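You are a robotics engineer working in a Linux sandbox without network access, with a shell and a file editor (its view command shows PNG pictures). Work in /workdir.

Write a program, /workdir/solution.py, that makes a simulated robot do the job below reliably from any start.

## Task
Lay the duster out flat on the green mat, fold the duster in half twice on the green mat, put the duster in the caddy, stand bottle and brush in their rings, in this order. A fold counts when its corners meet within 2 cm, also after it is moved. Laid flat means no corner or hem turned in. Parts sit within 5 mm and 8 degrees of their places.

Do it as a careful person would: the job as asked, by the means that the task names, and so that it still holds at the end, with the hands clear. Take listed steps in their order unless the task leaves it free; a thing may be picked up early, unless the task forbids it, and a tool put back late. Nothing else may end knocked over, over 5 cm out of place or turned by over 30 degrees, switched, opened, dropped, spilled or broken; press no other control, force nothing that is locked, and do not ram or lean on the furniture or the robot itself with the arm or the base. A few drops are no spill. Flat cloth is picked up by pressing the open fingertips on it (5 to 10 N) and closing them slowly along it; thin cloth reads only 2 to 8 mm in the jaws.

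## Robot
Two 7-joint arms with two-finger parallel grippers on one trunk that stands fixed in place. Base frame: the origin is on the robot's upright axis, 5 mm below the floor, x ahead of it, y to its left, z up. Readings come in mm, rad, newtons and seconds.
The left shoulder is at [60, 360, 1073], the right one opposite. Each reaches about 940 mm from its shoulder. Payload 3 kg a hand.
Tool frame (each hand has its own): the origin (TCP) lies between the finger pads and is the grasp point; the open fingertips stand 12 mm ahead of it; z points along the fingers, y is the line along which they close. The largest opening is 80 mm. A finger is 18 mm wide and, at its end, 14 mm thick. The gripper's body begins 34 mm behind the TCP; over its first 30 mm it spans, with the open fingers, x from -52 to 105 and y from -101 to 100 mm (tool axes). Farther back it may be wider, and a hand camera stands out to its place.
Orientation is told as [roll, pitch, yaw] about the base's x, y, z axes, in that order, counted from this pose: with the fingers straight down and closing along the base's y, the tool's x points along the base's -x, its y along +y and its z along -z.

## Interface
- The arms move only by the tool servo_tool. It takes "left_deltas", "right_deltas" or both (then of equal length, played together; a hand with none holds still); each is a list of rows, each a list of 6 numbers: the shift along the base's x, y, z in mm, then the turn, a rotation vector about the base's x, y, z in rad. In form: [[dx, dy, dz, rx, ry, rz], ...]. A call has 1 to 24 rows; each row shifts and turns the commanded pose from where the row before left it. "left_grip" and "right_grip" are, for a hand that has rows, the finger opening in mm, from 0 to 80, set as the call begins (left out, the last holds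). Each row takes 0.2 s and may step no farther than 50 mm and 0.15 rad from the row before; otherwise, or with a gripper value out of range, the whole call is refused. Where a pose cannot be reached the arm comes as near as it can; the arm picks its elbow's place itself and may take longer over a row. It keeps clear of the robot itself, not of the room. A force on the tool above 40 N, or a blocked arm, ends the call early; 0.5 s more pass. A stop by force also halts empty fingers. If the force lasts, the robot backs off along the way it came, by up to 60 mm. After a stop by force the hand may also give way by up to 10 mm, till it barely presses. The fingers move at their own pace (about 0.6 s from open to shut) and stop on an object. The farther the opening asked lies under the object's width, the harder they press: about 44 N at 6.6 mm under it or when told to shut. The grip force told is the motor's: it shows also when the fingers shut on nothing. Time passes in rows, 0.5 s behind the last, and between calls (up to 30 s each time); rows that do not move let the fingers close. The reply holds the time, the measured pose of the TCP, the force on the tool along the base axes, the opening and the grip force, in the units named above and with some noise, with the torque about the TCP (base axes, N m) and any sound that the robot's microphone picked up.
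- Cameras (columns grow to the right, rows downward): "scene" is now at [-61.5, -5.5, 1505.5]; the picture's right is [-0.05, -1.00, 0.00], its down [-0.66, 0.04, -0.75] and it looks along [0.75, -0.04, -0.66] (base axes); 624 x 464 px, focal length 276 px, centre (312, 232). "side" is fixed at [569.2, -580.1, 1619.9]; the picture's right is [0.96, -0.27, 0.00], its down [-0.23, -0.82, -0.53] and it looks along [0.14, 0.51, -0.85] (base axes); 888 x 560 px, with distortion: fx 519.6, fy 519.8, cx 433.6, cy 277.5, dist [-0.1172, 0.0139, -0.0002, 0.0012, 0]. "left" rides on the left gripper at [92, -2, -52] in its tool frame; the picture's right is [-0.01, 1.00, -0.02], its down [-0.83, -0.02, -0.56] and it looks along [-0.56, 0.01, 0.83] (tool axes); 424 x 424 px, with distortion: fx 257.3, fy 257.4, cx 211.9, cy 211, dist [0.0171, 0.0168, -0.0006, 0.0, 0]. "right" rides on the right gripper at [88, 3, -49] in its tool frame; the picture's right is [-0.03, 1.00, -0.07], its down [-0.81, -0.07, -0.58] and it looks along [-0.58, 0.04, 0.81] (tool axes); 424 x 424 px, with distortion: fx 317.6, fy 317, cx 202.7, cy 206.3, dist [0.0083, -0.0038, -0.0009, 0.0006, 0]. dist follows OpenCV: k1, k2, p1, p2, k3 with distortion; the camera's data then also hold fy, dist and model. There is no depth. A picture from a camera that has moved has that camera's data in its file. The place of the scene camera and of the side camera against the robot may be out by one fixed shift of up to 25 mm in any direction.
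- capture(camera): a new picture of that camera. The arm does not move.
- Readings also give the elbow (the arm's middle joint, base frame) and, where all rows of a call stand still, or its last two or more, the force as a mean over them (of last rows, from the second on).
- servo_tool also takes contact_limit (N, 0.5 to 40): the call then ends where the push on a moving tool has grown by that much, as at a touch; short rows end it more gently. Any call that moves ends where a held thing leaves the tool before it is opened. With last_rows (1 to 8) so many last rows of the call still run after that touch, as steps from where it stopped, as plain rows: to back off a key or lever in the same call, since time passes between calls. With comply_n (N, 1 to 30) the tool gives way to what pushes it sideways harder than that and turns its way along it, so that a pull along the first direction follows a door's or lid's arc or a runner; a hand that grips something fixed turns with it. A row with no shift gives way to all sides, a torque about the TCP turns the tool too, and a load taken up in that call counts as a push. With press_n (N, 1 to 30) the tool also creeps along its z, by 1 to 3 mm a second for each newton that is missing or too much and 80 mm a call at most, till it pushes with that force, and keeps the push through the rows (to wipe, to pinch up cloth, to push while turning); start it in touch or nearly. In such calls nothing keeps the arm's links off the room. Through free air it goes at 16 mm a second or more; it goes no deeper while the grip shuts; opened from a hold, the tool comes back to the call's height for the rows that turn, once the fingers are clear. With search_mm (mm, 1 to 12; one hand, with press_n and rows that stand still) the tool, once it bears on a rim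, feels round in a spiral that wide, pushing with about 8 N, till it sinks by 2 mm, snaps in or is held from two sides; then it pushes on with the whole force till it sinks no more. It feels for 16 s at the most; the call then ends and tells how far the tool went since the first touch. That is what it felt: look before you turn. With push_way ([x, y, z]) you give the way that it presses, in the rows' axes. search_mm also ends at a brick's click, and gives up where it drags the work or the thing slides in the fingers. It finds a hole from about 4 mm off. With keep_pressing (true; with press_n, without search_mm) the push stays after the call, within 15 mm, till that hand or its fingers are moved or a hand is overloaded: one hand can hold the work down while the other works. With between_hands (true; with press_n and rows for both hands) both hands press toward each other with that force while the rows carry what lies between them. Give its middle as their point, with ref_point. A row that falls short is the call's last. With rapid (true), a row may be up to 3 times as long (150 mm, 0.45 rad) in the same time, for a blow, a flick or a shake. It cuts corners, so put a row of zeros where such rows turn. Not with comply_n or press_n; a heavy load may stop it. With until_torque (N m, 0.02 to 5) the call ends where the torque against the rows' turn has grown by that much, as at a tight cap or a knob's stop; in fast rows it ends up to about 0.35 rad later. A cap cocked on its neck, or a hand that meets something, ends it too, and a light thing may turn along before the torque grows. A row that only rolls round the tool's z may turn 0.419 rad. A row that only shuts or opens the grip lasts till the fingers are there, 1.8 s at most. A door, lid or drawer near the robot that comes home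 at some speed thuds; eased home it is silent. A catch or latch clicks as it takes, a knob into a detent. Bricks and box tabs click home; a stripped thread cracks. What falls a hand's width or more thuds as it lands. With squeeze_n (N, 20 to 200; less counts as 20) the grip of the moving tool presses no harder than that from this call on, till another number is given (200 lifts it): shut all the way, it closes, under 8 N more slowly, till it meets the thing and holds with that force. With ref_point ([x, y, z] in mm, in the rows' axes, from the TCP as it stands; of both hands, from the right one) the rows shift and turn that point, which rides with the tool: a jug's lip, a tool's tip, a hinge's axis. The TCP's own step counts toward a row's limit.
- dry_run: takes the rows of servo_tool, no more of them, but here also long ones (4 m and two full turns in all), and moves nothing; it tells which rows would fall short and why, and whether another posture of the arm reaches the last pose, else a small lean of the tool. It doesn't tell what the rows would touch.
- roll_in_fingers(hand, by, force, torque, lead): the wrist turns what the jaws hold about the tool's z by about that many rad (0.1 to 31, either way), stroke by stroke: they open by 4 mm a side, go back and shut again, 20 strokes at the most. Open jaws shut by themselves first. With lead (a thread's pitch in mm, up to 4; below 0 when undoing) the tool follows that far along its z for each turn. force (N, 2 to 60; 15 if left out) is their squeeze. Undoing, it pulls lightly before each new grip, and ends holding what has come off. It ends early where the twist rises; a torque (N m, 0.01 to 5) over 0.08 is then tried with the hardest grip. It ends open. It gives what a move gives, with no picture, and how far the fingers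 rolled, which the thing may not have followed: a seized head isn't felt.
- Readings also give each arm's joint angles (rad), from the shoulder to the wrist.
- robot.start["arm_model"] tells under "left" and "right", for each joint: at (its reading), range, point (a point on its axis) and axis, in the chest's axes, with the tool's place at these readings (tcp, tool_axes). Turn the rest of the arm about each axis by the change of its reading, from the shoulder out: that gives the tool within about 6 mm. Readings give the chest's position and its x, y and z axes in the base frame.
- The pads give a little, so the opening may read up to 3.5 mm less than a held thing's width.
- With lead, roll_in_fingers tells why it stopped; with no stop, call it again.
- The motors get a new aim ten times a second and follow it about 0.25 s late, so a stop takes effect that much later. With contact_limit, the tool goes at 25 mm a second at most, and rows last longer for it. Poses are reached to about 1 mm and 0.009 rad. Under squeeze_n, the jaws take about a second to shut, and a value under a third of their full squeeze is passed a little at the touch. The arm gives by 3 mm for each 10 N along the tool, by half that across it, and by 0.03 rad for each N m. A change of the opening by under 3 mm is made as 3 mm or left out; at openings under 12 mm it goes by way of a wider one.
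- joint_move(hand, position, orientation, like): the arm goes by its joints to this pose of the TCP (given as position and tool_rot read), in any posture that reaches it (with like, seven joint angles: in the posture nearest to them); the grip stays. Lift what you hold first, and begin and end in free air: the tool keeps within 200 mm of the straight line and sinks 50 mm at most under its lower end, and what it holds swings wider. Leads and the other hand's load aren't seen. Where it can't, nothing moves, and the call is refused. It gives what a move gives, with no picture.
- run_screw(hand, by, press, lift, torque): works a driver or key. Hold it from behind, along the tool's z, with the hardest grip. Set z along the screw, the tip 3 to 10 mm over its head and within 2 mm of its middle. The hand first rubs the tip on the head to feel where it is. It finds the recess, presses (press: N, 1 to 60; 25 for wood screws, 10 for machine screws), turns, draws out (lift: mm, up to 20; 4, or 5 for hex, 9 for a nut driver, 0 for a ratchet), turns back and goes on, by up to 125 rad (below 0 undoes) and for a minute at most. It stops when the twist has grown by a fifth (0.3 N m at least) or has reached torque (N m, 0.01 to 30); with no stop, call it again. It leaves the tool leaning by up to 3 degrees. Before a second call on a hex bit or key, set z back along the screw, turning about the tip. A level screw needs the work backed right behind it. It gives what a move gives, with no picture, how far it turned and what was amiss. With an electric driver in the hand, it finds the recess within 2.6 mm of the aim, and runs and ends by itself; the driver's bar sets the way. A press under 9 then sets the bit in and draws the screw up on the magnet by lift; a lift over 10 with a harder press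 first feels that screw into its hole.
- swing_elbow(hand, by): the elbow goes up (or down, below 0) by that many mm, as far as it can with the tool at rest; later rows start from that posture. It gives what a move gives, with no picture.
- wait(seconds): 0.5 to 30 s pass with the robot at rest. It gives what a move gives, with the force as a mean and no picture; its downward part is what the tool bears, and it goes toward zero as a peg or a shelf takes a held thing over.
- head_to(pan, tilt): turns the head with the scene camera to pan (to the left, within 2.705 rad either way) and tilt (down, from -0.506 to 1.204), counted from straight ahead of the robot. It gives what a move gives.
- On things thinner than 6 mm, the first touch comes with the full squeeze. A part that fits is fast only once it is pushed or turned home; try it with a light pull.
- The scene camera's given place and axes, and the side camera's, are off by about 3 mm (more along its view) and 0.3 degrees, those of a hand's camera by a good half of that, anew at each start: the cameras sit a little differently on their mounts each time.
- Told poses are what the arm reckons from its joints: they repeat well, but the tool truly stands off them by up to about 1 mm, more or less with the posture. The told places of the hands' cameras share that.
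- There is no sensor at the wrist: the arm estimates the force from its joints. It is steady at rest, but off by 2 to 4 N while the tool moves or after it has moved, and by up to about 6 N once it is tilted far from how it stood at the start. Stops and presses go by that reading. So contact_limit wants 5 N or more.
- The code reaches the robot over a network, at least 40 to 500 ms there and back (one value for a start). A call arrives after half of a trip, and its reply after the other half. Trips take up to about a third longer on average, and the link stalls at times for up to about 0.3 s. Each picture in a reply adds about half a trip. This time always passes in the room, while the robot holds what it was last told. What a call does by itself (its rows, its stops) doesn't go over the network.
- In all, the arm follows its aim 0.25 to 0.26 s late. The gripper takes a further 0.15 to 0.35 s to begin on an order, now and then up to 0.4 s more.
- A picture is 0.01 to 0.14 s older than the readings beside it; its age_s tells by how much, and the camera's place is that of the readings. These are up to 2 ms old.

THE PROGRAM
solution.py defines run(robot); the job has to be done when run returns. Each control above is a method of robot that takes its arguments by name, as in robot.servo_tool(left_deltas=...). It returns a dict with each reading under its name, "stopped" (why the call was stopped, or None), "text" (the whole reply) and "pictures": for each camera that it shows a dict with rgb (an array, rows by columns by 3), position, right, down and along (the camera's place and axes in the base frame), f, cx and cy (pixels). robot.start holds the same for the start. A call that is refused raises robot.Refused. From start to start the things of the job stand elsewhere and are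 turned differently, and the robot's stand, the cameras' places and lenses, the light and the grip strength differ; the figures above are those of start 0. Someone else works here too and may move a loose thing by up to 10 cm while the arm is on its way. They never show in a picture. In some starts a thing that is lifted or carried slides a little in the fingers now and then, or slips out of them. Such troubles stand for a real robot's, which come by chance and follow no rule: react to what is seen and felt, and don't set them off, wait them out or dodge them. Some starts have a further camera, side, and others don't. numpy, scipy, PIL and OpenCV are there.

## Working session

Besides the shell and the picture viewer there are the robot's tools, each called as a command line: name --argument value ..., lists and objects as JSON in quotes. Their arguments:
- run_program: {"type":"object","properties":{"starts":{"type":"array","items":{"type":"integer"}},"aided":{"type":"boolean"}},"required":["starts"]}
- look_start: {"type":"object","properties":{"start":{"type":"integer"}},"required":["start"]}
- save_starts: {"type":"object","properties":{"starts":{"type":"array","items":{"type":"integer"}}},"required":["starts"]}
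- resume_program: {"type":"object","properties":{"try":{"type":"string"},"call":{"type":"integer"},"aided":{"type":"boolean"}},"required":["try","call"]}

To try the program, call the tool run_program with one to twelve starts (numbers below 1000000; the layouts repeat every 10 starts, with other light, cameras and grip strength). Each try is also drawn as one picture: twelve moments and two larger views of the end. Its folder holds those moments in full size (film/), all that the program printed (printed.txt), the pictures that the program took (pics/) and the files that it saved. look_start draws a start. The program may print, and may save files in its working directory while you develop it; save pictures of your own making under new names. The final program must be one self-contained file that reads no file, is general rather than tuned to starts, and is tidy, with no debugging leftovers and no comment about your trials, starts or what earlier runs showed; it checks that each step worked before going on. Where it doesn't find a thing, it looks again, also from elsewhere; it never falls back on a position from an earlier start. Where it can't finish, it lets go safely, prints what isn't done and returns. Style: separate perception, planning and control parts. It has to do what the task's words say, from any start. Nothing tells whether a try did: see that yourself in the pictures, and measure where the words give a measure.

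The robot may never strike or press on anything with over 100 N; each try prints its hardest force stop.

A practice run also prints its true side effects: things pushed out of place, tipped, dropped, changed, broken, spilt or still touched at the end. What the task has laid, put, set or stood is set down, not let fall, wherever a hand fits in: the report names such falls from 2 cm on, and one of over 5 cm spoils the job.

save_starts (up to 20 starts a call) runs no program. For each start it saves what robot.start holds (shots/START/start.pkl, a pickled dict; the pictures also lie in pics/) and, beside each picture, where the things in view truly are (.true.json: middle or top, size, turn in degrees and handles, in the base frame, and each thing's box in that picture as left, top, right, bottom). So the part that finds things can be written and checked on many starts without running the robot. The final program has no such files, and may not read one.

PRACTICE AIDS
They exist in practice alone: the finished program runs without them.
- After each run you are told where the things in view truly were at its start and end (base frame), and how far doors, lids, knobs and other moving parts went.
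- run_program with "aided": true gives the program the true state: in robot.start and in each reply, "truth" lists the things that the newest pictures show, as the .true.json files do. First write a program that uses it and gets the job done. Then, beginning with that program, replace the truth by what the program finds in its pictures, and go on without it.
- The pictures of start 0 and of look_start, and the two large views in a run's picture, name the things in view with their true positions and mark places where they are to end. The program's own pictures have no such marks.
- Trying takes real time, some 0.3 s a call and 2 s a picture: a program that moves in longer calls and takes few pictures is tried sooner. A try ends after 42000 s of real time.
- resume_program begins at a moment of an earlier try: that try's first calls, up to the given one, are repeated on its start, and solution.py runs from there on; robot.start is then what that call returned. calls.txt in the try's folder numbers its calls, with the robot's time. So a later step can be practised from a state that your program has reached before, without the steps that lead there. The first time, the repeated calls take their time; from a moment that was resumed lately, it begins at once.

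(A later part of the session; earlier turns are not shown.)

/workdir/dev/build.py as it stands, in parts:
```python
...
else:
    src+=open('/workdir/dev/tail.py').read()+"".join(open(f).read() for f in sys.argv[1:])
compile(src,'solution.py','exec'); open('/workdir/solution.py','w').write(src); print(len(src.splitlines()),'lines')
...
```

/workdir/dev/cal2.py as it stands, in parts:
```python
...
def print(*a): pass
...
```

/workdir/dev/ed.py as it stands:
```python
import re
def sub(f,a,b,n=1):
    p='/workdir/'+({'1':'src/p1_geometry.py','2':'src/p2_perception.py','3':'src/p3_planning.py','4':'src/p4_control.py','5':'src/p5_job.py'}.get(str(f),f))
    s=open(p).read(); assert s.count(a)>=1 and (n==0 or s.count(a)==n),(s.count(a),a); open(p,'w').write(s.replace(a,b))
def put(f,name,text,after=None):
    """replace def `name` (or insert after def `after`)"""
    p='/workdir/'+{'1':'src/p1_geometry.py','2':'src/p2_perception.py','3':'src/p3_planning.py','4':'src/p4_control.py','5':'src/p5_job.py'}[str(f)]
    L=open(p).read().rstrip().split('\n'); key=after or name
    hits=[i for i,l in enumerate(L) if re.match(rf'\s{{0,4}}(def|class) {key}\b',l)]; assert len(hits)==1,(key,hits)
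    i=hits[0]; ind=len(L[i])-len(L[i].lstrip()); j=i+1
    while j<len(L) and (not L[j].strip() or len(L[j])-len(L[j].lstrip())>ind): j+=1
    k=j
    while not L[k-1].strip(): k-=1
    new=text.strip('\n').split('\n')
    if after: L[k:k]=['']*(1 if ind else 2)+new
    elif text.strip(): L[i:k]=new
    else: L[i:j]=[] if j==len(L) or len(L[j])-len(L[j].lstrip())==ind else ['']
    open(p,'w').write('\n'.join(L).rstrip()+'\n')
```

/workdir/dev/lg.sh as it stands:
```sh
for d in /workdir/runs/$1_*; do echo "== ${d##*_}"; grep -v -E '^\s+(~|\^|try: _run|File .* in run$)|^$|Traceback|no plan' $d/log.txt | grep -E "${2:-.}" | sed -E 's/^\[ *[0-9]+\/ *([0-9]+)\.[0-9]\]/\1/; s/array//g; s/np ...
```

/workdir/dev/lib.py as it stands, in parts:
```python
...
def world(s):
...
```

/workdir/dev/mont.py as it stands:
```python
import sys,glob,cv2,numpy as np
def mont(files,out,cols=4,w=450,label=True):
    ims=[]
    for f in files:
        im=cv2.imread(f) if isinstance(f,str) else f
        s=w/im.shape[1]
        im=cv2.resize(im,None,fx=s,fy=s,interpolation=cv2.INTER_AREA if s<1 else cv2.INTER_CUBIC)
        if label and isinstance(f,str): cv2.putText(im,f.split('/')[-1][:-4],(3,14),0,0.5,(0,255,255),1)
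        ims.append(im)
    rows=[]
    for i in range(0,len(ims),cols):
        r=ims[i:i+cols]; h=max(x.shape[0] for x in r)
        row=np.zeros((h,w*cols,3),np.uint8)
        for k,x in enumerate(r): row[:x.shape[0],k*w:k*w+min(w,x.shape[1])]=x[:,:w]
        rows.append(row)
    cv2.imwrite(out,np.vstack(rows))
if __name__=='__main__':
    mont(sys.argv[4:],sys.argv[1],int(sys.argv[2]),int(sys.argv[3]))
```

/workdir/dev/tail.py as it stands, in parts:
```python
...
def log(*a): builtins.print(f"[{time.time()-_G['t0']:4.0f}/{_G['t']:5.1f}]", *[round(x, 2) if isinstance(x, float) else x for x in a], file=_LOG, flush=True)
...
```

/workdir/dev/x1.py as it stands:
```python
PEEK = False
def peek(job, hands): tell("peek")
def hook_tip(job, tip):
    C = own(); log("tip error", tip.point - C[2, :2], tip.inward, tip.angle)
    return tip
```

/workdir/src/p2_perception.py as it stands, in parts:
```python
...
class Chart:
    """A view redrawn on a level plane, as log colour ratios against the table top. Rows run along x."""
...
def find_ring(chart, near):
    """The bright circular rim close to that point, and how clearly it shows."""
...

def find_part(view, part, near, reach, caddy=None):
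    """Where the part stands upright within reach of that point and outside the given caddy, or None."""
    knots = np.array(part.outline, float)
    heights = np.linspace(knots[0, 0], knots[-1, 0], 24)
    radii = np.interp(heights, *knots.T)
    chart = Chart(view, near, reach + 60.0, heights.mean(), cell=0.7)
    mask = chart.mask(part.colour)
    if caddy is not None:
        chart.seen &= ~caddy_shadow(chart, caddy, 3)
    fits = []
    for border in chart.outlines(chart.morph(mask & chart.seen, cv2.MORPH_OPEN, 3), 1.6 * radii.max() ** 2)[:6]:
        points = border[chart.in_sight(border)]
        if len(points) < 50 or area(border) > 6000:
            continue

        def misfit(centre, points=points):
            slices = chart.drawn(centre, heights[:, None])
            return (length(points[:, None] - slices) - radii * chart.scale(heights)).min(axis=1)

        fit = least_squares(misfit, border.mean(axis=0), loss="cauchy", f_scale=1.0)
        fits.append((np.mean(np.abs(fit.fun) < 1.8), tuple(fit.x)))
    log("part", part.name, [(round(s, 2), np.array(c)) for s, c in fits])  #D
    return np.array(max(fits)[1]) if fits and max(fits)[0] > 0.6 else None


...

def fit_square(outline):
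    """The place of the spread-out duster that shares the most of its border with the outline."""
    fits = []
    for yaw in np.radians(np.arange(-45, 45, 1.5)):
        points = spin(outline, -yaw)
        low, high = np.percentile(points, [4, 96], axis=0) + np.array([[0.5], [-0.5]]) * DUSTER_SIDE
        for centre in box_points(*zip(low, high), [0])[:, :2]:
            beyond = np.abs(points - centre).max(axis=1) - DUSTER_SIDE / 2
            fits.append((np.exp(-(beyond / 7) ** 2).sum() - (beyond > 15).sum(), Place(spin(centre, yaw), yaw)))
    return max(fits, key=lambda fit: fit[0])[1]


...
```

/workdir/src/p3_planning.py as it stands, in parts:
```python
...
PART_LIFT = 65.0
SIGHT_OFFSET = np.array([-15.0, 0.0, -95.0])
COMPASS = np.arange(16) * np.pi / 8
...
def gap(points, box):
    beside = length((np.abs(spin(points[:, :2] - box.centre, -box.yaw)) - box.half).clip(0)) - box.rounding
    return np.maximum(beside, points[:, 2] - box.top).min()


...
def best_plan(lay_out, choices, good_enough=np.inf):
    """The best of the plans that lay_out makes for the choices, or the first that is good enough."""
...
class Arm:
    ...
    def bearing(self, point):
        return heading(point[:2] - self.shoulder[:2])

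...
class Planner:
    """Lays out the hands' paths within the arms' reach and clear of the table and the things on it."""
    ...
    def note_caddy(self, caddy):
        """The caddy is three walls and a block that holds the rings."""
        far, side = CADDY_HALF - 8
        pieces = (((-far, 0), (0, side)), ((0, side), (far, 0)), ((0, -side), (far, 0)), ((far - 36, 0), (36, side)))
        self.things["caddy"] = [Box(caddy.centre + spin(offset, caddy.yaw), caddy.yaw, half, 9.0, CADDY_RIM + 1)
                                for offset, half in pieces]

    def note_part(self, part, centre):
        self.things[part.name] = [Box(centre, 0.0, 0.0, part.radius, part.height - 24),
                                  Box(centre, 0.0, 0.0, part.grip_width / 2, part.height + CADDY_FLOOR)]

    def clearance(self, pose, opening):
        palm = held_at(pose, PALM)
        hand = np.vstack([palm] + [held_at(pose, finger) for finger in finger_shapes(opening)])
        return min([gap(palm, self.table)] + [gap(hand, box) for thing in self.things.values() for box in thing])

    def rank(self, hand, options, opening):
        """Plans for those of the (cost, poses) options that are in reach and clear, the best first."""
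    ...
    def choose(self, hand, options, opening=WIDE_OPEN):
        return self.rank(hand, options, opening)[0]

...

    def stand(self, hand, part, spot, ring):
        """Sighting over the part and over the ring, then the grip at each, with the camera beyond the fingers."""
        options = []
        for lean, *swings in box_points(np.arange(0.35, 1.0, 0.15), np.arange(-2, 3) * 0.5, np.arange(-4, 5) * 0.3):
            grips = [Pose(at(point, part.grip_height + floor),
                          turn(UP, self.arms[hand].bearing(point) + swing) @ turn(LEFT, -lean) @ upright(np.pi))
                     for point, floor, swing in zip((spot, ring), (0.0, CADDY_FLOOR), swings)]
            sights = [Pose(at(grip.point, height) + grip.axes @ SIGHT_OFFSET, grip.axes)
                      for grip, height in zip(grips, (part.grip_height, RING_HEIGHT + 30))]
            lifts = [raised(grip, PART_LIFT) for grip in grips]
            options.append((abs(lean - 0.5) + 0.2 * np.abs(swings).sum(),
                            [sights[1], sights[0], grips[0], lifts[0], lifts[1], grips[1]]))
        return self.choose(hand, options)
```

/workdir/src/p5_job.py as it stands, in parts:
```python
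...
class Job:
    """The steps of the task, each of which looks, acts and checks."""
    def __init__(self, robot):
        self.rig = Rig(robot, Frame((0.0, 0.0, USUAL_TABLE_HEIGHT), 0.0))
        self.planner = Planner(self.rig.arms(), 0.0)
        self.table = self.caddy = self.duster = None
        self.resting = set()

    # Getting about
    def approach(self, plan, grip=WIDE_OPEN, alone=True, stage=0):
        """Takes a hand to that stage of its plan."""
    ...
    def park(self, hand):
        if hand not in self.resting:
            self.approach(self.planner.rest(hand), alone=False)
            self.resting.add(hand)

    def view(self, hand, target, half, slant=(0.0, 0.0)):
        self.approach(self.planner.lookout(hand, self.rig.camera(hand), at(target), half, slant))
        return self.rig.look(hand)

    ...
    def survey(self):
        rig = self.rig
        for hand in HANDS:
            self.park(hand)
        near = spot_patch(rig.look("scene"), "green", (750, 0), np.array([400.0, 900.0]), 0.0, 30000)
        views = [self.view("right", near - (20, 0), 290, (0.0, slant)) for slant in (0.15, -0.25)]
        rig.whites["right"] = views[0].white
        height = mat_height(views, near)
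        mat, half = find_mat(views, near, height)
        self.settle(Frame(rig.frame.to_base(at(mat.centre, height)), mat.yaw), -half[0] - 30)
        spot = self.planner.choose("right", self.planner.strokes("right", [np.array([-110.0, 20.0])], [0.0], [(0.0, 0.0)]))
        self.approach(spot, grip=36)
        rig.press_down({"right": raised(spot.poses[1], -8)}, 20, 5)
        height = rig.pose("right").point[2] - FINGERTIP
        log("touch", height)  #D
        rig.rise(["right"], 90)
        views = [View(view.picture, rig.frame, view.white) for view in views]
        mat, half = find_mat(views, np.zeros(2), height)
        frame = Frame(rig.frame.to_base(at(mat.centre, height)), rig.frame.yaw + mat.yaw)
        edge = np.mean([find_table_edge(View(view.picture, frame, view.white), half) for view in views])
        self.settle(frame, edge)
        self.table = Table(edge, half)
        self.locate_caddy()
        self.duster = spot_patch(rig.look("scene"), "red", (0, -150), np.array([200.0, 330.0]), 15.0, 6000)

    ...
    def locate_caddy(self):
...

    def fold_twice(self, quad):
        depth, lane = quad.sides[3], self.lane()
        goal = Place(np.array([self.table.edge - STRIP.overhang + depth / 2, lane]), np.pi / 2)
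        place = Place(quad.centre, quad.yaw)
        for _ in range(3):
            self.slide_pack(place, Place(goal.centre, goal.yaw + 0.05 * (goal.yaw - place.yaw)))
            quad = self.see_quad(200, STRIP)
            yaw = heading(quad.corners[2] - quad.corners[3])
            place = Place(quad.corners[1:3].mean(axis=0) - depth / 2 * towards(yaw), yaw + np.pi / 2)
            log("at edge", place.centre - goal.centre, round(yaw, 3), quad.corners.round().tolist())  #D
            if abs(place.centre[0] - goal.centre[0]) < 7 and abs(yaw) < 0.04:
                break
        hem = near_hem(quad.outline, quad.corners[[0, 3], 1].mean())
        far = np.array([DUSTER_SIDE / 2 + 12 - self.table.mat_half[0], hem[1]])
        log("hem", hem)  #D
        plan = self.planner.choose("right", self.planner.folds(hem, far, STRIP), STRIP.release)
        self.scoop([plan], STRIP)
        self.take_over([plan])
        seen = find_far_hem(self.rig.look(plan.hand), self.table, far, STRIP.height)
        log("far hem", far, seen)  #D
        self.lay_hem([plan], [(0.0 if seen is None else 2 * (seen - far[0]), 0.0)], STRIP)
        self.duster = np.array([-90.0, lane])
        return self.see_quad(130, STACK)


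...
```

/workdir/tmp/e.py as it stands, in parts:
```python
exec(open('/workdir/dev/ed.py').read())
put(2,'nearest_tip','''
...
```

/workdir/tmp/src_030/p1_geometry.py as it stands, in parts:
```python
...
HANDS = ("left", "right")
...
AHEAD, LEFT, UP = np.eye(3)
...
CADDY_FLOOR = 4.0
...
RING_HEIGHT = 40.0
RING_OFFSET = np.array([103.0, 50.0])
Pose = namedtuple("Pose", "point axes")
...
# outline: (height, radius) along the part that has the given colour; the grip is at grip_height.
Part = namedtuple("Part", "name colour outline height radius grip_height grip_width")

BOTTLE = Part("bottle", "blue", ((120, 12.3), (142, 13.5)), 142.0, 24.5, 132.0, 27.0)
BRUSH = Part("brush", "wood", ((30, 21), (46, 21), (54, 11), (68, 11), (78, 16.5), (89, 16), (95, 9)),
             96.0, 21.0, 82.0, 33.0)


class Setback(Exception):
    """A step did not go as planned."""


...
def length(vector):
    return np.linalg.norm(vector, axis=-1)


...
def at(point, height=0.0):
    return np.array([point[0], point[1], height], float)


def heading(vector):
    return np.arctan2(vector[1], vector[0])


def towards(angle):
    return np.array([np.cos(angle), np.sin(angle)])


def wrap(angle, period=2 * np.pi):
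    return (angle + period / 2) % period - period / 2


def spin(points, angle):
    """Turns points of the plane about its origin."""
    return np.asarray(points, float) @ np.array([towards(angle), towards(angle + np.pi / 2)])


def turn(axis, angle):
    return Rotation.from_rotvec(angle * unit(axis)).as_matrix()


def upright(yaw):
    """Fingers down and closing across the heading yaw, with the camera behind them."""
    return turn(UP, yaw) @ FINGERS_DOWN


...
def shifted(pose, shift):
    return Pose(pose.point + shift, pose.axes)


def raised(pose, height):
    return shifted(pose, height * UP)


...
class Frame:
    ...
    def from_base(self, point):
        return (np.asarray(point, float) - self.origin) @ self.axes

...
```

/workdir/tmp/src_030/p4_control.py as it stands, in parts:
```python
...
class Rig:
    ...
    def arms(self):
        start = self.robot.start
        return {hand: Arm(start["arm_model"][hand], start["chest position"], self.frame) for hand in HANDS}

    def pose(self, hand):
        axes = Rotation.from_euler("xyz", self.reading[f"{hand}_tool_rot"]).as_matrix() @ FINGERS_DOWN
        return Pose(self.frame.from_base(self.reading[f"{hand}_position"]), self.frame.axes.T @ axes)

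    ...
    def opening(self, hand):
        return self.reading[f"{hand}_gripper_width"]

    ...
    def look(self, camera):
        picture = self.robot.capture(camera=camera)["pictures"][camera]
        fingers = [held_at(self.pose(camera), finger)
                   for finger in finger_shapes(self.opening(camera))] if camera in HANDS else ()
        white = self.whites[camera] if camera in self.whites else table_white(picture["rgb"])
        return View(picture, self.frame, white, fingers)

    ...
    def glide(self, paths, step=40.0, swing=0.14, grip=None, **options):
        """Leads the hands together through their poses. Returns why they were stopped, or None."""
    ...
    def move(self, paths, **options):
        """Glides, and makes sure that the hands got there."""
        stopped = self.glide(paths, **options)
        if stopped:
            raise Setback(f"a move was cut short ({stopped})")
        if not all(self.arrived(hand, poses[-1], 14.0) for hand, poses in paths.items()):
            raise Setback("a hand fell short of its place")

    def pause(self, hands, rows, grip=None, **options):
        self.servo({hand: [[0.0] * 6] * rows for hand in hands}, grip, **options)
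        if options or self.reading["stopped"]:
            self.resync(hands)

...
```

```bash
cd /workdir && for f in dev/e9.py dev/e10.py dev/e11.py; do echo "=== $f"; cat $f; done; for r in 014 015 016 017; do echo "== $r"; ls runs/${r}_start18 | tr '\n' ' '; tail -12 runs/${r}_start18/printed.txt | cut -c1-250; done; sh dev/lg.sh 030 'quad|TRUE|scooped|far hem|at edge' 200 | tail -40
```

```text
=== dev/e9.py
def run(robot):
    g = Rig(robot)
    g.look("scene")
    M, a, zt = mat_frame(g)
    C = g.corners(); c = np.array(g.truth["duster"]["centre"]); c[2] = zt
    u = unit(M(1, 0) - M(0, 0)); v = np.cross(UP, u)
    travel(g, {"left": cam_pose(g, "left", c + [-250, 260, 150], c + [-80, 0, 20], -0.9)})
    h = "right"; obs = "left"
    p = c - 52 * v + 8 * u
    travel(g, {h: (p + 80 * UP, tool_rot(a + np.pi / 2))}, right_grip=30)
    g.move(h, p + 50 * UP); g.move(h, p + 10 * UP, step=4, contact_limit=5)
    g.still(h, 3, press_n=15); brief(g, [h], "pressed"); g.look(obs)
    g.move(h, p + 80 * UP); g.look(obs)
    p = c
    d = (c - M(-204, 0)) @ u - 80 + 35
    R = tool_rot(a + np.pi / 2)
    travel(g, {h: (p + 80 * UP, R)}, right_grip=80)
    g.move(h, p + 50 * UP); g.move(h, p + 10 * UP, step=4, contact_limit=5)
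    g.still(h, 2, press_n=5); brief(g, [h], "pressed")
    g.move(h, g.pose[h][0] + 20 * v, tool_rot(a - 0.08), step=8, turn=0.1, press_n=5); brief(g, [h], "turned"); g.look(obs)
    g.move(h, g.pose[h][0] - d * u, step=8, press_n=5); brief(g, [h], "slid")
    g.move(h, g.pose[h][0] + 80 * UP); g.look(obs); print(gaps(g))
    survey(g, c - d * u, zt, "edge", H=300)
=== dev/e10.py
def run(robot):
    g = Rig(robot)
    g.look("scene")
    M, a, zt = mat_frame(g)
    c = np.array(g.truth["duster"]["centre"]); c[2] = zt
    u = unit(M(1, 0) - M(0, 0)); v = np.cross(UP, u)
    bay = g.truth["caddy_top"]; b = np.array(bay["top"]); ab = np.radians(bay["yaw"] + 90)
    ub = rot_about(UP, ab) @ [1, 0, 0]; vb = np.cross(UP, ub)
    h = "left"; obs = "right"; cam = 1; side = -15
    travel(g, {obs: cam_pose(g, obs, c + [0, -300, 130], c + [0, 0, 60], 1.5)})
    jmove(g, h, [480, 100, 1000], tool_rot(-1.5), Arm.REST); g.state(h)
    p = c - 48 * u + 22 * UP + side * v
    R = side_rot(a, 0.85, cam)
    g.move(h, p - 70 * u + 100 * UP, side_rot(a, 0.4, cam), grip=80)
    g.move(h, p - 70 * u, R)
    g.move(h, p, step=15); g.look(obs)
    g.still(h, 2, grip=0); brief(g, [h], "shut"); g.look(obs)
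    g.path({h: [(p + 60 * UP + 25 * u, R), (p + 120 * UP + 70 * u, R), (p + 170 * UP + 90 * u, side_rot(a, 0.6, cam))]}, step=20); g.look(obs)
    q = b + side * vb
    g.move(h, q + 190 * UP + 55 * ub, side_rot(ab, 0.6, cam), step=25); g.state(h)
    travel(g, {obs: cam_pose(g, obs, b + [0, -300, 230], b + 50 * UP, 1.5)}); g.look(obs)
    g.move(h, q + 135 * UP + 55 * ub, side_rot(ab, 0.6, cam), step=15); g.look(obs)
    g.path({h: [(q + z * UP + x * ub, side_rot(ab, f, cam)) for x, z, f in ((15, 122, 0.7), (-15, 100, 0.75))]}, step=10); g.look(obs)
    g.path({h: [(q + z * UP + x * ub, side_rot(ab, f, cam)) for x, z, f in ((-35, 75, 0.75), (-42, 50, 0.75))]}, step=10); g.look(obs); g.state(h)
    g.still(h, 3, grip=44); g.look(obs)
    g.move(h, g.pose[h][0] - 45 * g.pose[h][1][:, 2], step=10)
    g.move(h, g.pose[h][0] + 100 * UP); g.look(obs)
    print(gaps(g))
=== dev/e11.py
def press_slide(g, h, p, y0, ways, zt, top=50):
    travel(g, {h: (p + 80 * UP, reach_rot(h, p, y0))}, **{h + "_grip": 80})
    g.move(h, p + top * UP); g.move(h, p + 10 * UP, step=4, contact_limit=5)
    g.still(h, 2, press_n=5); brief(g, [h], "pressed")
    z = g.pose[h][0][2] - zt
    g.path({h: [(q + z * UP, reach_rot(h, q, y)) for q, y in ways]}, step=8, turn=0.1, press_n=5)
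    g.move(h, g.pose[h][0] + 80 * UP)

def run(robot):
    g = Rig(robot)
    g.look("scene")
    M, a, zt = mat_frame(g)
    C = g.corners(); c = np.array(g.truth["duster"]["centre"]); c[2] = zt
    u = unit(M(1, 0) - M(0, 0)); v = np.cross(UP, u)
    o = np.argsort(C[:, 1]); A = C[o[2:]].mean(0); B = C[o[:2]].mean(0)
    th = ang(A - B) - np.pi / 2
    h = "right"; obs = "left"
    q = M(-204 - 35 + 150, -60)
    press_slide(g, h, c, th - 0.0, [(q + 30 * u, a + np.pi / 2 + 0.05), (q, a + np.pi / 2 + 0.05)], zt, top=40)
    survey(g, q, zt, "turned", H=350)
== 014
calls.txt film film.png log.txt pics printed.txt solution.py v01_caddy.png == 015
calls.txt film film.png log.txt pics printed.txt solution.py == 016
calls.txt film film.png log.txt pics printed.txt solution.py v01_edge.png == 017
calls.txt film film.png log.txt pics printed.txt solution.py 265 TRUE v13 [[69,29,10],[70,26,2],[-233,55,-4],[-235,52,6]] open 0.48 top 16 ('01',[-1,3,7]) ('32',[-2,-3,10])
265 quad [-85.1 -38.4] -0.05 [317. 157. 293. 150.] [1. 5. 0. 13.] 10 0.46
265 at edge [-3.6 -1.1] -0.06 [[-240.0,45.0],[77.0,31.0],[57.0,-124.0],[-235.0,-105.0]]
277 TRUE v14 [[71,33,10],[71,30,2],[-234,51,-2],[-235,47,6]] open 0.48 top 16 ('01',[0,3,7]) ('32',[-1,-4,9])
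277 quad [-84.4 -38.1] -0.03 [316. 156. 295. 150.] [2. 6. 1. 12.] 9 0.46
277 at edge [-2.5 -1.3] -0.03 [[-239.0,40.0],[77.0,36.0],[60.0,-119.0],[-235.0,-110.0]]
289 scooped [(5.3,([-198.8,-34.5,38.5]),([-10.,0.,-2.]))]
289 TRUE peek [[71,33,10],[71,30,2],[-237,31,10],[-234,26,24]] open 0.45 top 56 ('01',[0,3,7]) ('32',[3,-5,14])
296 TRUE peek [[-6,36,10],[-7,33,2],[-22,43,44],[-2,32,26]] open 0.24 top 68 ('01',[0,3,7]) ('20',[-15,7,35]) ('21',[-15,10,42]) ('23',[-20,12,19]) ('30',[5,-4,16]) ('31',[5,-1,23])
303 TRUE v17 [[-6,36,8],[-7,33,2],[-12,43,18],[-1,39,16]] open 0.26 top 36 ('01',[0,3,6]) ('20',[-5,7,10]) ('21',[-5,9,16]) ('23',[-11,4,3]) ('30',[5,3,7]) ('31',[6,6,13])
303 quad [-80.5 -36.3] 0.02 [167. 169. 166. 150.] [2. 11. 8. 2.] 8 0.26
== start49
41 TRUE v2 [[5,-255,3],[130,-264,3],[-50,-149,3],[-127,-303,5]] open 0.34 top 56
67 TRUE v3 [[18,-220,3],[225,-14,3],[-4,176,3],[-173,13,5]] open 0.89 top 26
67 quad [23.2 1.3] -0.8 [307. 308. 302. 299.] [28. 8. 18. 7.] 23 0.89
92 TRUE v4 [[-155,-205,3],[135,-190,3],[145,119,14],[-143,101,4]] open 0.91 top 15
92 quad [-5.6 -41.8] 0.02 [302. 317. 297. 308.] [2. 8. 3. 6.] 5 0.91
103 TRUE v5 [[-127,-220,3],[184,-197,3],[155,117,15],[-142,94,4]] open 0.99 top 15
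103 quad [14.4 -47.9] 0.07 [317. 319. 318. 309.] [7. 9. 3. 11.] 9 0.98
125 TRUE v6 [[-149,-197,3],[156,-199,3],[150,117,15],[-152,111,4]] open 0.99 top 15
125 quad [-1.6 -39.8] 0.0 [317. 321. 309. 318.] [9. 7. 3. 0.] 6 0.98
148 TRUE v7 [[-231,-191,-8],[79,-202,3],[81,115,15],[-227,116,-1]] open 0.99 top 15
148 quad [-71.7 -41.4] -0.03 [320. 317. 306. 315.] [8. 10. 24. 10.] 37 0.95
166 scooped [(3.0,([-200.2,-164.9,38.2]),([-10.,0.,-2.])),(2.7,([-197.8,94.1,38. ]),([10.,-0.,-0.]))]
166 TRUE peek [[-213,-187,40],[79,-202,3],[81,115,15],[-207,110,45]] open 0.95 top 45
168 TRUE peek [[-214,-197,39],[79,-202,3],[81,115,15],[-209,119,46]] open 0.93 top 46
176 TRUE peek [[-37,-204,36],[-18,-196,3],[-31,120,16],[-56,115,37]] open 0.49 top 38 ('01',[-19,-8,33]) ('32',[-25,-4,21])
186 TRUE v10 [[-17,-198,19],[-17,-194,3],[-40,121,14],[-30,112,23]] open 0.5 top 24 ('01',[0,-4,16]) ('32',[10,-9,9])
186 quad [-100. -43.6] 0.04 [151. 320. 155. 323.] [5. 3. 8. 0.] 5 0.48
202 TRUE v11 [[68,42,19],[65,41,3],[-230,43,-26],[-238,48,7]] open 0.49 top 21 ('01',[3,1,16]) ('32',[-8,6,33])
202 quad [-88.5 -35. ] -0.01 [311. 155. 307. 151.] [4. 5. 1. 15.] 11 0.46
202 at edge [-8.2 1.5] 0.0 [[-241.0,40.0],[70.0,44.0],[62.0,-111.0],[-245.0,-112.0]]
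215 TRUE v12 [[72,42,19],[69,42,3],[-235,40,-19],[-235,44,12]] open 0.49 top 21 ('01',[3,1,16]) ('32',[0,4,31])
215 quad [-84.8 -35.9] 0.01 [313. 158. 315. 152.] [4. 6. 2. 13.] 10 0.48
215 at edge [-2. 1.1] 0.01 [[-240.0,37.0],[73.0,46.0],[71.0,-112.0],[-244.0,-115.0]]
226 scooped [(5.4,([-201.4,-39. ,38.5]),([-10.,0.,-2.]))]
226 TRUE peek [[72,42,19],[69,42,3],[-240,25,22],[-232,36,27]] open 0.47 top 57 ('01',[3,1,16]) ('32',[8,12,5])
233 TRUE peek [[-4,44,18],[-6,44,3],[-32,36,60],[-6,39,30]] open 0.25 top 67 ('01',[2,0,15]) ('20',[-28,-8,42]) ('21',[-26,-8,57]) ('23',[-26,-3,30]) ('30',[-2,-5,12]) ('31',[0,-5,27])
239 TRUE v15 [[-3,44,12],[-6,44,3],[-11,40,22],[-2,43,18]] open 0.27 top 43 ('01',[3,1,9]) ('20',[-8,-5,10]) ('21',[-5,-4,19]) ('23',[-9,-4,4]) ('30',[0,-1,6]) ('31',[3,0,15])
239 quad [-78.5 -34.1] 0.03 [164. 157. 162. 154.] [2. 8. 3. 5.] 5 0.25
```

```bash
cd /workdir && python - <<'E'
exec(open('dev/ed.py').read())
put(2,'fit_square','')
put(3,'stand','''
    def stand(self, hand, part, spot, ring):
        """From a look at the part to its grip, by way of a look at the ring into the ring, and out of it again."""
        others = [box for thing in self.things.values() for box in thing]
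        options = []
        for lean, *swings in product(np.arange(0.35, 1.0, 0.15), np.arange(-2, 3) * 0.5, np.arange(-4, 5) * 0.3):
            yaws = [self.arms[hand].bearing(point) + swing for point, swing in zip((spot, ring), swings)]
            first, midway, last = (turn(UP, yaw) @ turn(LEFT, -lean) @ upright(np.pi) for yaw in np.linspace(*yaws, 3))
            grip, seat = Pose(at(spot, part.grip_height), first), Pose(at(ring, part.grip_height + CADDY_FLOOR), last)
            before = ring - RING_SIGHT * towards(yaws[1])
            feet = np.vstack([np.linspace(at(end), at(before), 12) for end in (spot, ring)])
            lift = max([PART_LIFT] + [box.top + 20 for box in others if gap(feet, box) < part.radius + 12])
            way = [Pose(at(point, part.grip_height + lift), axes)
                   for point, axes in ((spot, first), ((spot + before) / 2, midway), (before, last), (ring, last))]
            options.append((abs(lean - 0.5) + 0.2 * np.abs(swings).sum() + (lift - PART_LIFT) / 100,
                            [shifted(grip, first @ PART_SIGHT), grip, *way, seat, shifted(seat, last @ PART_SIGHT)]))
        return self.choose(hand, options, part.grip_width + 30)
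''')
sub(3,"SIGHT_OFFSET = np.array([-15.0, 0.0, -95.0])","PART_SIGHT = np.array([-15.0, 0.0, -95.0])\nRING_SIGHT = 75.0")
E
cat > tmp/t1.py <<'E'
exec(open('/workdir/dev/lib.py').read())
for s in range(10):
    P,C,parts,F=world(s); out=[]
    for part,ring in zip((BOTTLE,BRUSH),C.rings):
        del P.things[part.name]
        for h in HANDS:
            t=time.time()
            try:
                p=P.stand(h,part,parts[part],ring.centre); z=p.poses[-1].axes[:,2]
                out.append(f"{h[0]} {p.score:.2f} lean{np.arccos(-z[2]):.2f} yaw{heading(z):+.1f} lift{p.poses[2].point[2]-part.grip_height:.0f} room{min(P.clearance(q,60) for q in p.poses):.0f}")
            except Setback: out.append(h[0]+' none')
        P.note_part(part,ring.centre)
    print(s,' | '.join(out),round(time.time()-t,1))
E
python tmp/t1.py
```

```text
0 l 1.30 lean0.35 yaw-0.3 lift65 room61 | r none | l 1.07 lean0.50 yaw+0.5 lift65 room21 | r 0.53 lean0.80 yaw+0.8 lift65 room28 0.6
1 l 1.23 lean0.50 yaw+0.2 lift65 room51 | r none | l 1.01 lean0.50 yaw+1.0 lift65 room28 | r none 0.6
2 l 1.35 lean0.50 yaw+0.2 lift65 room51 | r none | l 1.07 lean0.50 yaw+0.7 lift65 room30 | r none 0.6
3 l 1.35 lean0.50 yaw-0.4 lift65 room51 | r 1.39 lean0.50 yaw+0.2 lift65 room51 | l none | r 0.97 lean0.65 yaw+1.0 lift65 room14 0.8
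4 l 1.32 lean0.50 yaw+0.2 lift65 room51 | r none | l 0.72 lean0.95 yaw+0.7 lift65 room18 | r none 0.6
5 l 1.35 lean0.50 yaw-0.3 lift65 room51 | r none | l -0.28 lean0.95 yaw+0.2 lift65 room7 | r none 0.6
6 l 1.30 lean0.35 yaw-0.2 lift65 room61 | r none | l 1.07 lean0.50 yaw+0.6 lift65 room28 | r none 0.5
7 l 1.30 lean0.35 yaw-0.3 lift65 room67 | r none | l 1.07 lean0.50 yaw+0.5 lift65 room19 | r none 0.6
8 l 1.30 lean0.35 yaw-0.2 lift65 room61 | r none | l 1.07 lean0.50 yaw+0.6 lift65 room27 | r none 0.6
9 l 1.45 lean0.50 yaw-0.2 lift65 room51 | r none | l 0.66 lean0.80 yaw+0.3 lift65 room24 | r none 0.5
```

```bash
cd /workdir && python - <<'E'
exec(open('dev/ed.py').read())
put(3,'stand','''
    def seats(self, hand, part, ring):
        """Plans that hold the part before the ring for a look, take it into the ring and leave it there."""
        options = []
        for lean, swing, roll in product(np.arange(0.35, 1.3, 0.15), np.arange(-10, 11) * 0.15, part.rolls):
            yaw = self.arms[hand].bearing(ring) + swing
            axes = turn(UP, yaw) @ turn(LEFT, -lean) @ upright(np.pi + roll)
            seat = Pose(at(ring, part.grip_height + CADDY_FLOOR) - PART_STANDOFF * axes[:, 2], axes)
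            over = raised(seat, PART_LIFT - CADDY_FLOOR)
            options.append((0.5 * abs(lean - 0.5) + 0.2 * abs(swing) + abs(roll),
                            [shifted(over, -RING_SIGHT * at(towards(yaw))), over, seat, backed_off(seat)]))
        return self.rank(hand, options, PART_OPENING)

    def stand(self, hand, part, spot, ring):
        """A look at the part, its grip and its lift, the way over whatever stands between, and then a seat."""
        others = [box for thing in self.things.values() for box in thing]
        options = []
        for seat, swing in product(self.seats(hand, part, ring)[:12], np.arange(-3, 4) * 0.4):
            before = seat.poses[0]
            change = wrap(self.arms[hand].bearing(spot) + swing - heading(before.axes[:, 2]))
            axes = turn(UP, change) @ before.axes
            grip = Pose(at(spot, part.grip_height) - PART_STANDOFF * axes[:, 2], axes)
            track = np.linspace(at(spot), at(before.point), 16)
            extra = max([0] + [box.top + 20 - PART_LIFT for box in others if gap(track, box) < part.radius + 12])
            lifted, arrived = raised(grip, PART_LIFT + extra), raised(before, extra)
            midway = Pose((lifted.point + arrived.point) / 2, turn(UP, change / 2) @ before.axes)
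            options.append((0.2 * abs(swing) + extra / 100 - seat.score,
                            [backed_off(grip), grip, lifted, midway, arrived, *seat.poses]))
        return self.choose(hand, options, PART_OPENING)
''')
sub(3,"PART_SIGHT = np.array([-15.0, 0.0, -95.0])\n","PART_OPENING = 64.0\nPART_STANDOFF = 2.0\n")
put(3,'x','''
def backed_off(pose):
    """The pose from which the hand's camera looks at what the fingers are to take."""
    return shifted(pose, pose.axes @ (-10.0, 0.0, -90.0))
''',after='held_at')
sub(1,'grip_height grip_width")','grip_height grip_width rolls")')
sub(1,'132.0, 27.0)','132.0, 27.0, (0.0,))')
sub(1,'82.0, 33.0)','82.0, 33.0, (0.0, -0.3, 0.3))')
E
cat > tmp/t1.py <<'E'
exec(open('/workdir/dev/lib.py').read())
for s,d in [(s,(0,0)) for s in range(10)]+[(5,(15,0)),(5,(30,0)),(4,(40,0)),(9,(40,0)),(5,(0,-60))]:
    P,C,parts,F=world(s); out=[]; d=np.array(d)
    C=C._replace(centre=C.centre+d,rings=[r._replace(centre=r.centre+d) for r in C.rings]); P.note_caddy(C)
    for part,ring in zip((BOTTLE,BRUSH),C.rings):
        del P.things[part.name]
        for h in HANDS:
            t=time.time()
            try:
                p=P.stand(h,part,parts[part],ring.centre); z=p.poses[-1].axes[:,2]
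                out.append(f"{h[0]} {p.score:.2f} lean{np.arccos(-z[2]):.2f} yaw{heading(z):+.1f} roll{p.poses[-1].axes[2,1]:+.1f} lift{p.poses[2].point[2]-part.grip_height:.0f} room{min(P.clearance(q,60) for q in p.poses):.0f} {time.time()-t:.1f}s")
            except Setback: out.append(h[0]+' none')
        P.note_part(part,ring.centre)
    print(s,d,' | '.join(out))
E
python tmp/t1.py
```

```text
0 [0 0] l 2.83 lean0.35 yaw-0.3 roll-0.0 lift67 room63 0.7s | r none | l 2.56 lean0.50 yaw+0.5 roll-0.0 lift67 room22 1.4s | r 1.90 lean0.95 yaw+0.8 roll-0.0 lift66 room29 0.9s
1 [0 0] l 2.75 lean0.35 yaw-0.1 roll-0.0 lift67 room63 0.7s | r none | l 2.53 lean0.50 yaw+0.8 roll-0.0 lift67 room22 1.3s | r none
2 [0 0] l 2.83 lean0.35 yaw-0.1 roll-0.0 lift67 room63 0.8s | r none | l 2.59 lean0.50 yaw+0.5 roll-0.0 lift67 room25 1.2s | r none
3 [0 0] l 2.83 lean0.35 yaw-0.4 roll-0.0 lift67 room60 0.7s | r 2.84 lean0.50 yaw+0.2 roll-0.0 lift67 room52 0.7s | l none | r 2.52 lean0.80 yaw+0.9 roll-0.0 lift66 room21 1.3s
4 [0 0] l 2.83 lean0.35 yaw-0.1 roll-0.0 lift67 room60 0.7s | r none | l 2.42 lean0.95 yaw+0.7 roll-0.0 lift66 room19 1.2s | r none
5 [0 0] l 2.83 lean0.35 yaw-0.3 roll-0.0 lift67 room63 0.7s | r none | l 1.30 lean0.95 yaw+0.2 roll+0.2 lift66 room18 1.0s | r none
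6 [0 0] l 2.83 lean0.35 yaw-0.2 roll-0.0 lift67 room63 0.8s | r none | l 2.59 lean0.50 yaw+0.5 roll-0.0 lift67 room20 1.3s | r none
7 [0 0] l 2.83 lean0.35 yaw-0.3 roll-0.0 lift67 room66 0.7s | r none | l 2.56 lean0.50 yaw+0.5 roll-0.0 lift67 room20 1.3s | r none
8 [0 0] l 2.83 lean0.35 yaw-0.2 roll-0.0 lift67 room63 0.7s | r none | l 2.59 lean0.50 yaw+0.5 roll-0.0 lift67 room18 1.3s | r none
9 [0 0] l 2.90 lean0.50 yaw-0.2 roll-0.0 lift67 room53 0.7s | r none | l 2.50 lean0.95 yaw+0.2 roll-0.0 lift66 room23 1.1s | r none
5 [15  0] l 2.82 lean0.50 yaw-0.3 roll-0.0 lift67 room53 0.6s | r none | l none | r none
5 [30  0] l 2.81 lean0.50 yaw-0.2 roll-0.0 lift67 room53 0.6s | r none | l none | r none
4 [40  0] l 2.85 lean0.50 yaw-0.1 roll-0.0 lift67 room53 0.7s | r none | l 1.45 lean0.65 yaw-0.2 roll-0.2 lift67 room10 0.9s | r none
9 [40  0] l 1.75 lean0.80 yaw-0.2 roll-0.0 lift66 room31 0.4s | r none | l none | r none
5 [  0 -60] l 2.82 lean0.50 yaw-0.3 roll-0.0 lift67 room53 0.5s | r none | l none | r none
```

```bash
cd /workdir && python - <<'E'
exec(open('dev/ed.py').read())
put(5,'x','''
    def locate_part(self, part):
        """Looks for the part where it was last seen, then all around the caddy."""
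        offsets = ((20, 190), (120, 330), (-80, 330), (260, 120), (20, 500), (260, -120))
        known = [self.spots[part]] if part in self.spots else []
        for near in known + [self.caddy.centre + offset for offset in offsets]:
            with suppress(Setback):
                spot = find_part(self.view("left", near, 250), part, near, 220.0, self.caddy)
                if spot is not None:
                    return self.note_part(part, spot)
        raise Setback(f"the {part.name} was not found standing")

    def note_part(self, part, spot):
        self.spots[part] = spot
        self.planner.note_part(part, spot)
''',after='locate_caddy')
sub(5,"        self.resting = set()\n","        self.resting, self.spots = set(), {}\n")
put(5,'x','''
    # Bottle and brush

    def take_part(self, part):
        """Goes to the part, follows it if it is not where it was seen, grips and lifts it."""
        rig = self.rig
        for _ in range(3):
            plan = self.planner.stand_either(part, self.spots[part], self.caddy.rings[PARTS.index(part)].centre)
            log("stand", part.name, plan.hand, round(plan.score, 2), plan.poses[-1].axes[:, 2], plan.poses[-1].axes[2, 1])  #D
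            self.approach(plan)
            spot = find_part(rig.look(plan.hand), part, self.spots[part], 40.0)
            log("sighted", self.spots[part], spot, true_part(part))  #D
            if spot is None:
                break
            miss = at(spot - self.spots[part])
            self.note_part(part, spot)
            if length(miss) < 12:
                rig.move({plan.hand: [shifted(pose, miss) for pose in plan.poses[:2]]}, step=15, grip=PART_OPENING)
                rig.pause([plan.hand], 2, grip=0)
                log("gripped", rig.opening(plan.hand))  #D
                if abs(rig.opening(plan.hand) - part.grip_width) > 8:
                    raise Setback(f"the fingers missed the {part.name}")
                rig.move({plan.hand: [shifted(plan.poses[2], miss)]}, step=15)
                return plan
        raise Setback(f"the {part.name} is not where it was seen")

    def stand_part(self, part):
        rig = self.rig
        self.locate_caddy()
        for other in PARTS[PARTS.index(part):]:
            self.locate_part(other)
        ring = self.caddy.rings[PARTS.index(part)].centre
        plan = self.take_part(part)
        hand = plan.hand
        rig.move({hand: plan.poses[3:-3]}, step=22, swing=0.1)
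        seen, clarity = find_ring(Chart(rig.look(hand), ring, 60.0, RING_HEIGHT, cell=0.5), ring)
        log("ring", ring, seen, round(clarity, 2), rig.opening(hand), true_ring(ring), true_part(part) - rig.pose(hand).point)  #D
        over, seat, clear = (shifted(pose, at(seen.centre - ring)) for pose in plan.poses[-3:])
        rig.move({hand: [over]}, step=15)
        rig.glide({hand: [raised(seat, -5)]}, step=4, contact_limit=5)
        log("seated", rig.pose(hand).point - seat.point, rig.opening(hand))  #D
        rig.pause([hand], 2, grip=PART_OPENING)
        rig.move({hand: [clear]}, step=15)
        spot = find_part(rig.look(hand), part, seen.centre, 20.0, floor=CADDY_FLOOR)
        log("stood", None if spot is None else spot - seen.centre, true_part(part)[:2] - true_ring(ring))  #D
        self.note_part(part, seen.centre)
''',after='fold_twice')
put(3,'x','''
    def stand_either(self, part, spot, ring):
        others = Planner(self.arms, self.edge)
        others.things = {name: boxes for name, boxes in self.things.items() if name != part.name}
        return best_plan(lambda hand: others.stand(hand, part, spot, ring), HANDS, 2.4)
''',after='stand')
sub(1,"\n\nclass Setback","PARTS = (BOTTLE, BRUSH)\n\n\nclass Setback")
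sub(2,"def find_part(view, part, near, reach, caddy=None):","def find_part(view, part, near, reach, caddy=None, floor=0.0):")
sub(2,"knots = np.array(part.outline, float)","knots = np.add(part.outline, (floor, 0.0))")
sub('dev/tail.py',"def peek(job","""def true_part(part):
    t = _G["truth"].get({"bottle": "shelf cleaner bottle", "brush": "round shelf brush"}[part.name])
    return _G["job"].rig.frame.from_base(t["centre"]) if t else np.full(3, np.nan)
def true_ring(near):
    t = _G["truth"].get("caddy"); F = _G["job"].rig.frame
    if not t: return np.full(2, np.nan)
    return min((F.from_base(t["centre"])[:2] + spin(RING_OFFSET * (1, k), np.radians(t["yaw"] + 90) - F.yaw) for k in (1, -1)), key=lambda c: length(c - near))
def peek(job""")
E
cat > dev/x4.py <<'E'
def _run(robot):
    job = Job(robot); job.survey()
    for part in PARTS: job.stand_part(part)
    for h in HANDS: job.park(h)
E
sed -n 44,52p src/p1_geometry.py; python dev/build.py dev/x1.py dev/x4.py
```

```text
# outline: (height, radius) along the part that has the given colour; the grip is at grip_height.
Part = namedtuple("Part", "name colour outline height radius grip_height grip_width rolls")

BOTTLE = Part("bottle", "blue", ((120, 12.3), (142, 13.5)), 142.0, 24.5, 132.0, 27.0, (0.0,))
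BRUSH = Part("brush", "wood", ((30, 21), (46, 21), (54, 11), (68, 11), (78, 16.5), (89, 16), (95, 9)),
             96.0, 21.0, 82.0, 33.0, (0.0, -0.3, 0.3))
PARTS = (BOTTLE, BRUSH)


1387 lines
```

run_program --starts '[45,48]' --aided true

```text
start 45: the program ran to its end; ended at 110 s after 52 calls; force stops 0; side effects: none; picture: runs/032_start45/film.png
truly, at the start (base frame, mm): duster middle [831.0, -393.0, 756.0], its own corners [[811.0, -406.0, 739.0], [896.0, -488.0, 739.0], [844.0, -273.0, 741.0], [685.0, -360.0, 741.0]], 33% lying open; green mat top [770.0, -208.0, 736.0], turned -89.0 degrees; caddy top [757.0, 81.0, 740.0], turned -79.0 degrees; caddy middle [796.0, 88.0, 756.0], turned -79.0 degrees; shelf cleaner bottle middle [813.0, 277.0, 807.0], turned -110.0 degrees; round shelf brush middle [689.0, 265.0, 784.0], turned -75.0 degrees
truly, at the end (base frame, mm): duster middle [831.0, -393.0, 756.0], its own corners [[811.0, -406.0, 739.0], [896.0, -488.0, 739.0], [844.0, -273.0, 741.0], [685.0, -360.0, 741.0]], 33% lying open; green mat top [770.0, -208.0, 736.0], turned -89.0 degrees; caddy top [757.0, 81.0, 740.0], turned -79.0 degrees; caddy middle [796.0, 88.0, 756.0], turned -79.0 degrees; shelf cleaner bottle middle [888.0, 157.0, 811.0], turned -117.0 degrees; round shelf brush middle [685.0, 279.0, 786.0], turned -76.0 degrees

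start 48: the program ran to its end; ended at 108 s after 59 calls; force stops 0; side effects: none; picture: runs/032_start48/film.png
truly, at the start (base frame, mm): duster middle [813.0, -329.0, 762.0], its own corners [[803.0, -354.0, 745.0], [920.0, -368.0, 745.0], [783.0, -219.0, 746.0], [662.0, -387.0, 747.0]], 35% lying open; green mat top [752.0, -72.0, 742.0], turned -85.0 degrees; caddy top [723.0, 235.0, 746.0], turned -83.0 degrees; caddy middle [763.0, 240.0, 762.0], turned -83.0 degrees; shelf cleaner bottle middle [771.0, 434.0, 813.0], turned -61.0 degrees; round shelf brush middle [642.0, 387.0, 790.0], turned -78.0 degrees
truly, at the end (base frame, mm): duster middle [813.0, -329.0, 762.0], its own corners [[803.0, -354.0, 745.0], [920.0, -368.0, 745.0], [783.0, -219.0, 746.0], [662.0, -387.0, 747.0]], 35% lying open; green mat top [752.0, -72.0, 742.0], turned -85.0 degrees; caddy top [723.0, 235.0, 746.0], turned -83.0 degrees; caddy middle [763.0, 240.0, 762.0], turned -83.0 degrees; shelf cleaner bottle middle [859.0, 302.0, 817.0], turned -71.0 degrees; round shelf brush middle [872.0, 204.0, 794.0], turned -94.0 degrees
```

```bash
cd /workdir && sh dev/lg.sh 032; ls runs/032_start45/pics | grep png | tr '\n' ' '; python dev/mont.py tmp/a.png 4 300 $(ls runs/032_start45/pics/*left.png | tail -7) $(ls runs/032_start45/film/* | tail -1) $(ls runs/032_start48/pics/*left.png | tail -3)
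```

```text
== start45
22 touch -0.3
32 caddy [30.7 295.9] 0.18
44 caddy [30.8 296.3] 0.18
47 part bottle [(1.0,([48.8,485.2]))]
50 part brush [(0.76,([-76.6,473.7]))]
50 stand bottle left 2.82 [0.3 -0.1 -0.9] -0.0
54 part bottle [(1.0,([50.1,485.4]))]
54 sighted [48.8 485.2] [50.1 485.4] [49.4 484.1 70.8]
59 gripped 28.3
63 ring [123.9 364.7] Ring(centre=([123.9,363. ]),radius=30.0) 0.4 28.3 [122.4 362.9] [-0.1 -0.8 -63.2]
70 seated [0.5 0.7 0.7] 28.3
74 part bottle [(1.0,([124.1,363.4]))]
74 stood [0.2 0.5] [0.4 0.3]
87 caddy [29.8 295.9] 0.18
94 part brush [(1.0,([-73.7,472.7]))]
94 stand brush left 1.24 [0.8 0.2 -0.6] 0.24
103 part brush [(0.8,([-72.3,474. ]))]
103 sighted [-73.7 472.7] [-72.3 474. ] [-74.7 473.8 47.8]
107 gripped 33.1
109 STOP servo_tool stopped in row 5 (left hand): the held thing left the tool; the commanded pose is now the measured one
 File "solution.py",line 1386,in _run
 for part in PARTS: job.stand_part(part)
 File "solution.py",line 1296,in stand_part
 plan = self.take_part(part)
 File "solution.py",line 1286,in take_part
 rig.move({plan.hand: [shifted(plan.poses[2],miss)]},step=15)
 File "solution.py",line 1005,in move
 raise Setback(f"a move was cut short ({stopped})")
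<run_path>.Setback: a move was cut short (stopped in row 5 (left hand): the held thing left the tool; the commanded pose is now the measured one)
109 END calls 52
== start48
20 touch 7.9
29 caddy [34.1 311.1] 0.04
39 caddy [33.8 310.7] 0.04
41 part bottle [(1.0,([59.6,503.5]))]
42 part brush [(0.76,([-74. ,467.7]))]
42 stand bottle left 2.82 [0.3 -0.1 -0.9] -0.0
46 part bottle [(1.0,([60.6,504.5]))]
46 sighted [59.6 503.5] [60.6 504.5] [60.5 503.4 70.6]
50 gripped 28.2
54 ring [134.4 365. ] Ring(centre=([135.6,365.5]),radius=29.5) 0.4 28.2 [136.6 364.3] [1.9 -0.3 -62.6]
60 seated [0.6 -0.5 -0.2] 28.3
63 part bottle [(1.0,([136.2,364.9]))]
63 stood [0.6 -0.6] [-0.2 -0.2]
74 caddy [34.1 310.5] 0.04
78 part brush [(1.0,([-72.9,466.9]))]
78 stand brush left 2.59 [0.4 0.2 -0.9] -0.0
84 part brush [(1.0,([-73.2,468.5]))]
84 sighted [-72.9 466.9] [-73.2 468.5] [-72.2 468. 47.6]
87 gripped 32.5
93 ring [138.6 265.1] Ring(centre=([139.3,265.4]),radius=26.5) 0.4 32.5 [140. 264.4] [1.7 0.3 -34.4]
99 seated [-0.2 0.6 -1.1] 32.5
102 part brush [(0.17,([139.8,266. ])),(0.13,([87.7,279. ]))]
102 stood None [0.8 1. ]
107 END calls 59
000_left.png 000_right.png 000_scene.png 000_side.png 003_scene.png 004_right.png 006_right.png 009_right.png 018_scene.png 019_left.png 022_left.png 023_scene.png 026_scene.png 028_left.png 031_left.png 034_left.png 036_left.png 043_left.png 049_left.png 053_scene.png 055_left.png 059_left.png 063_left.png 
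```

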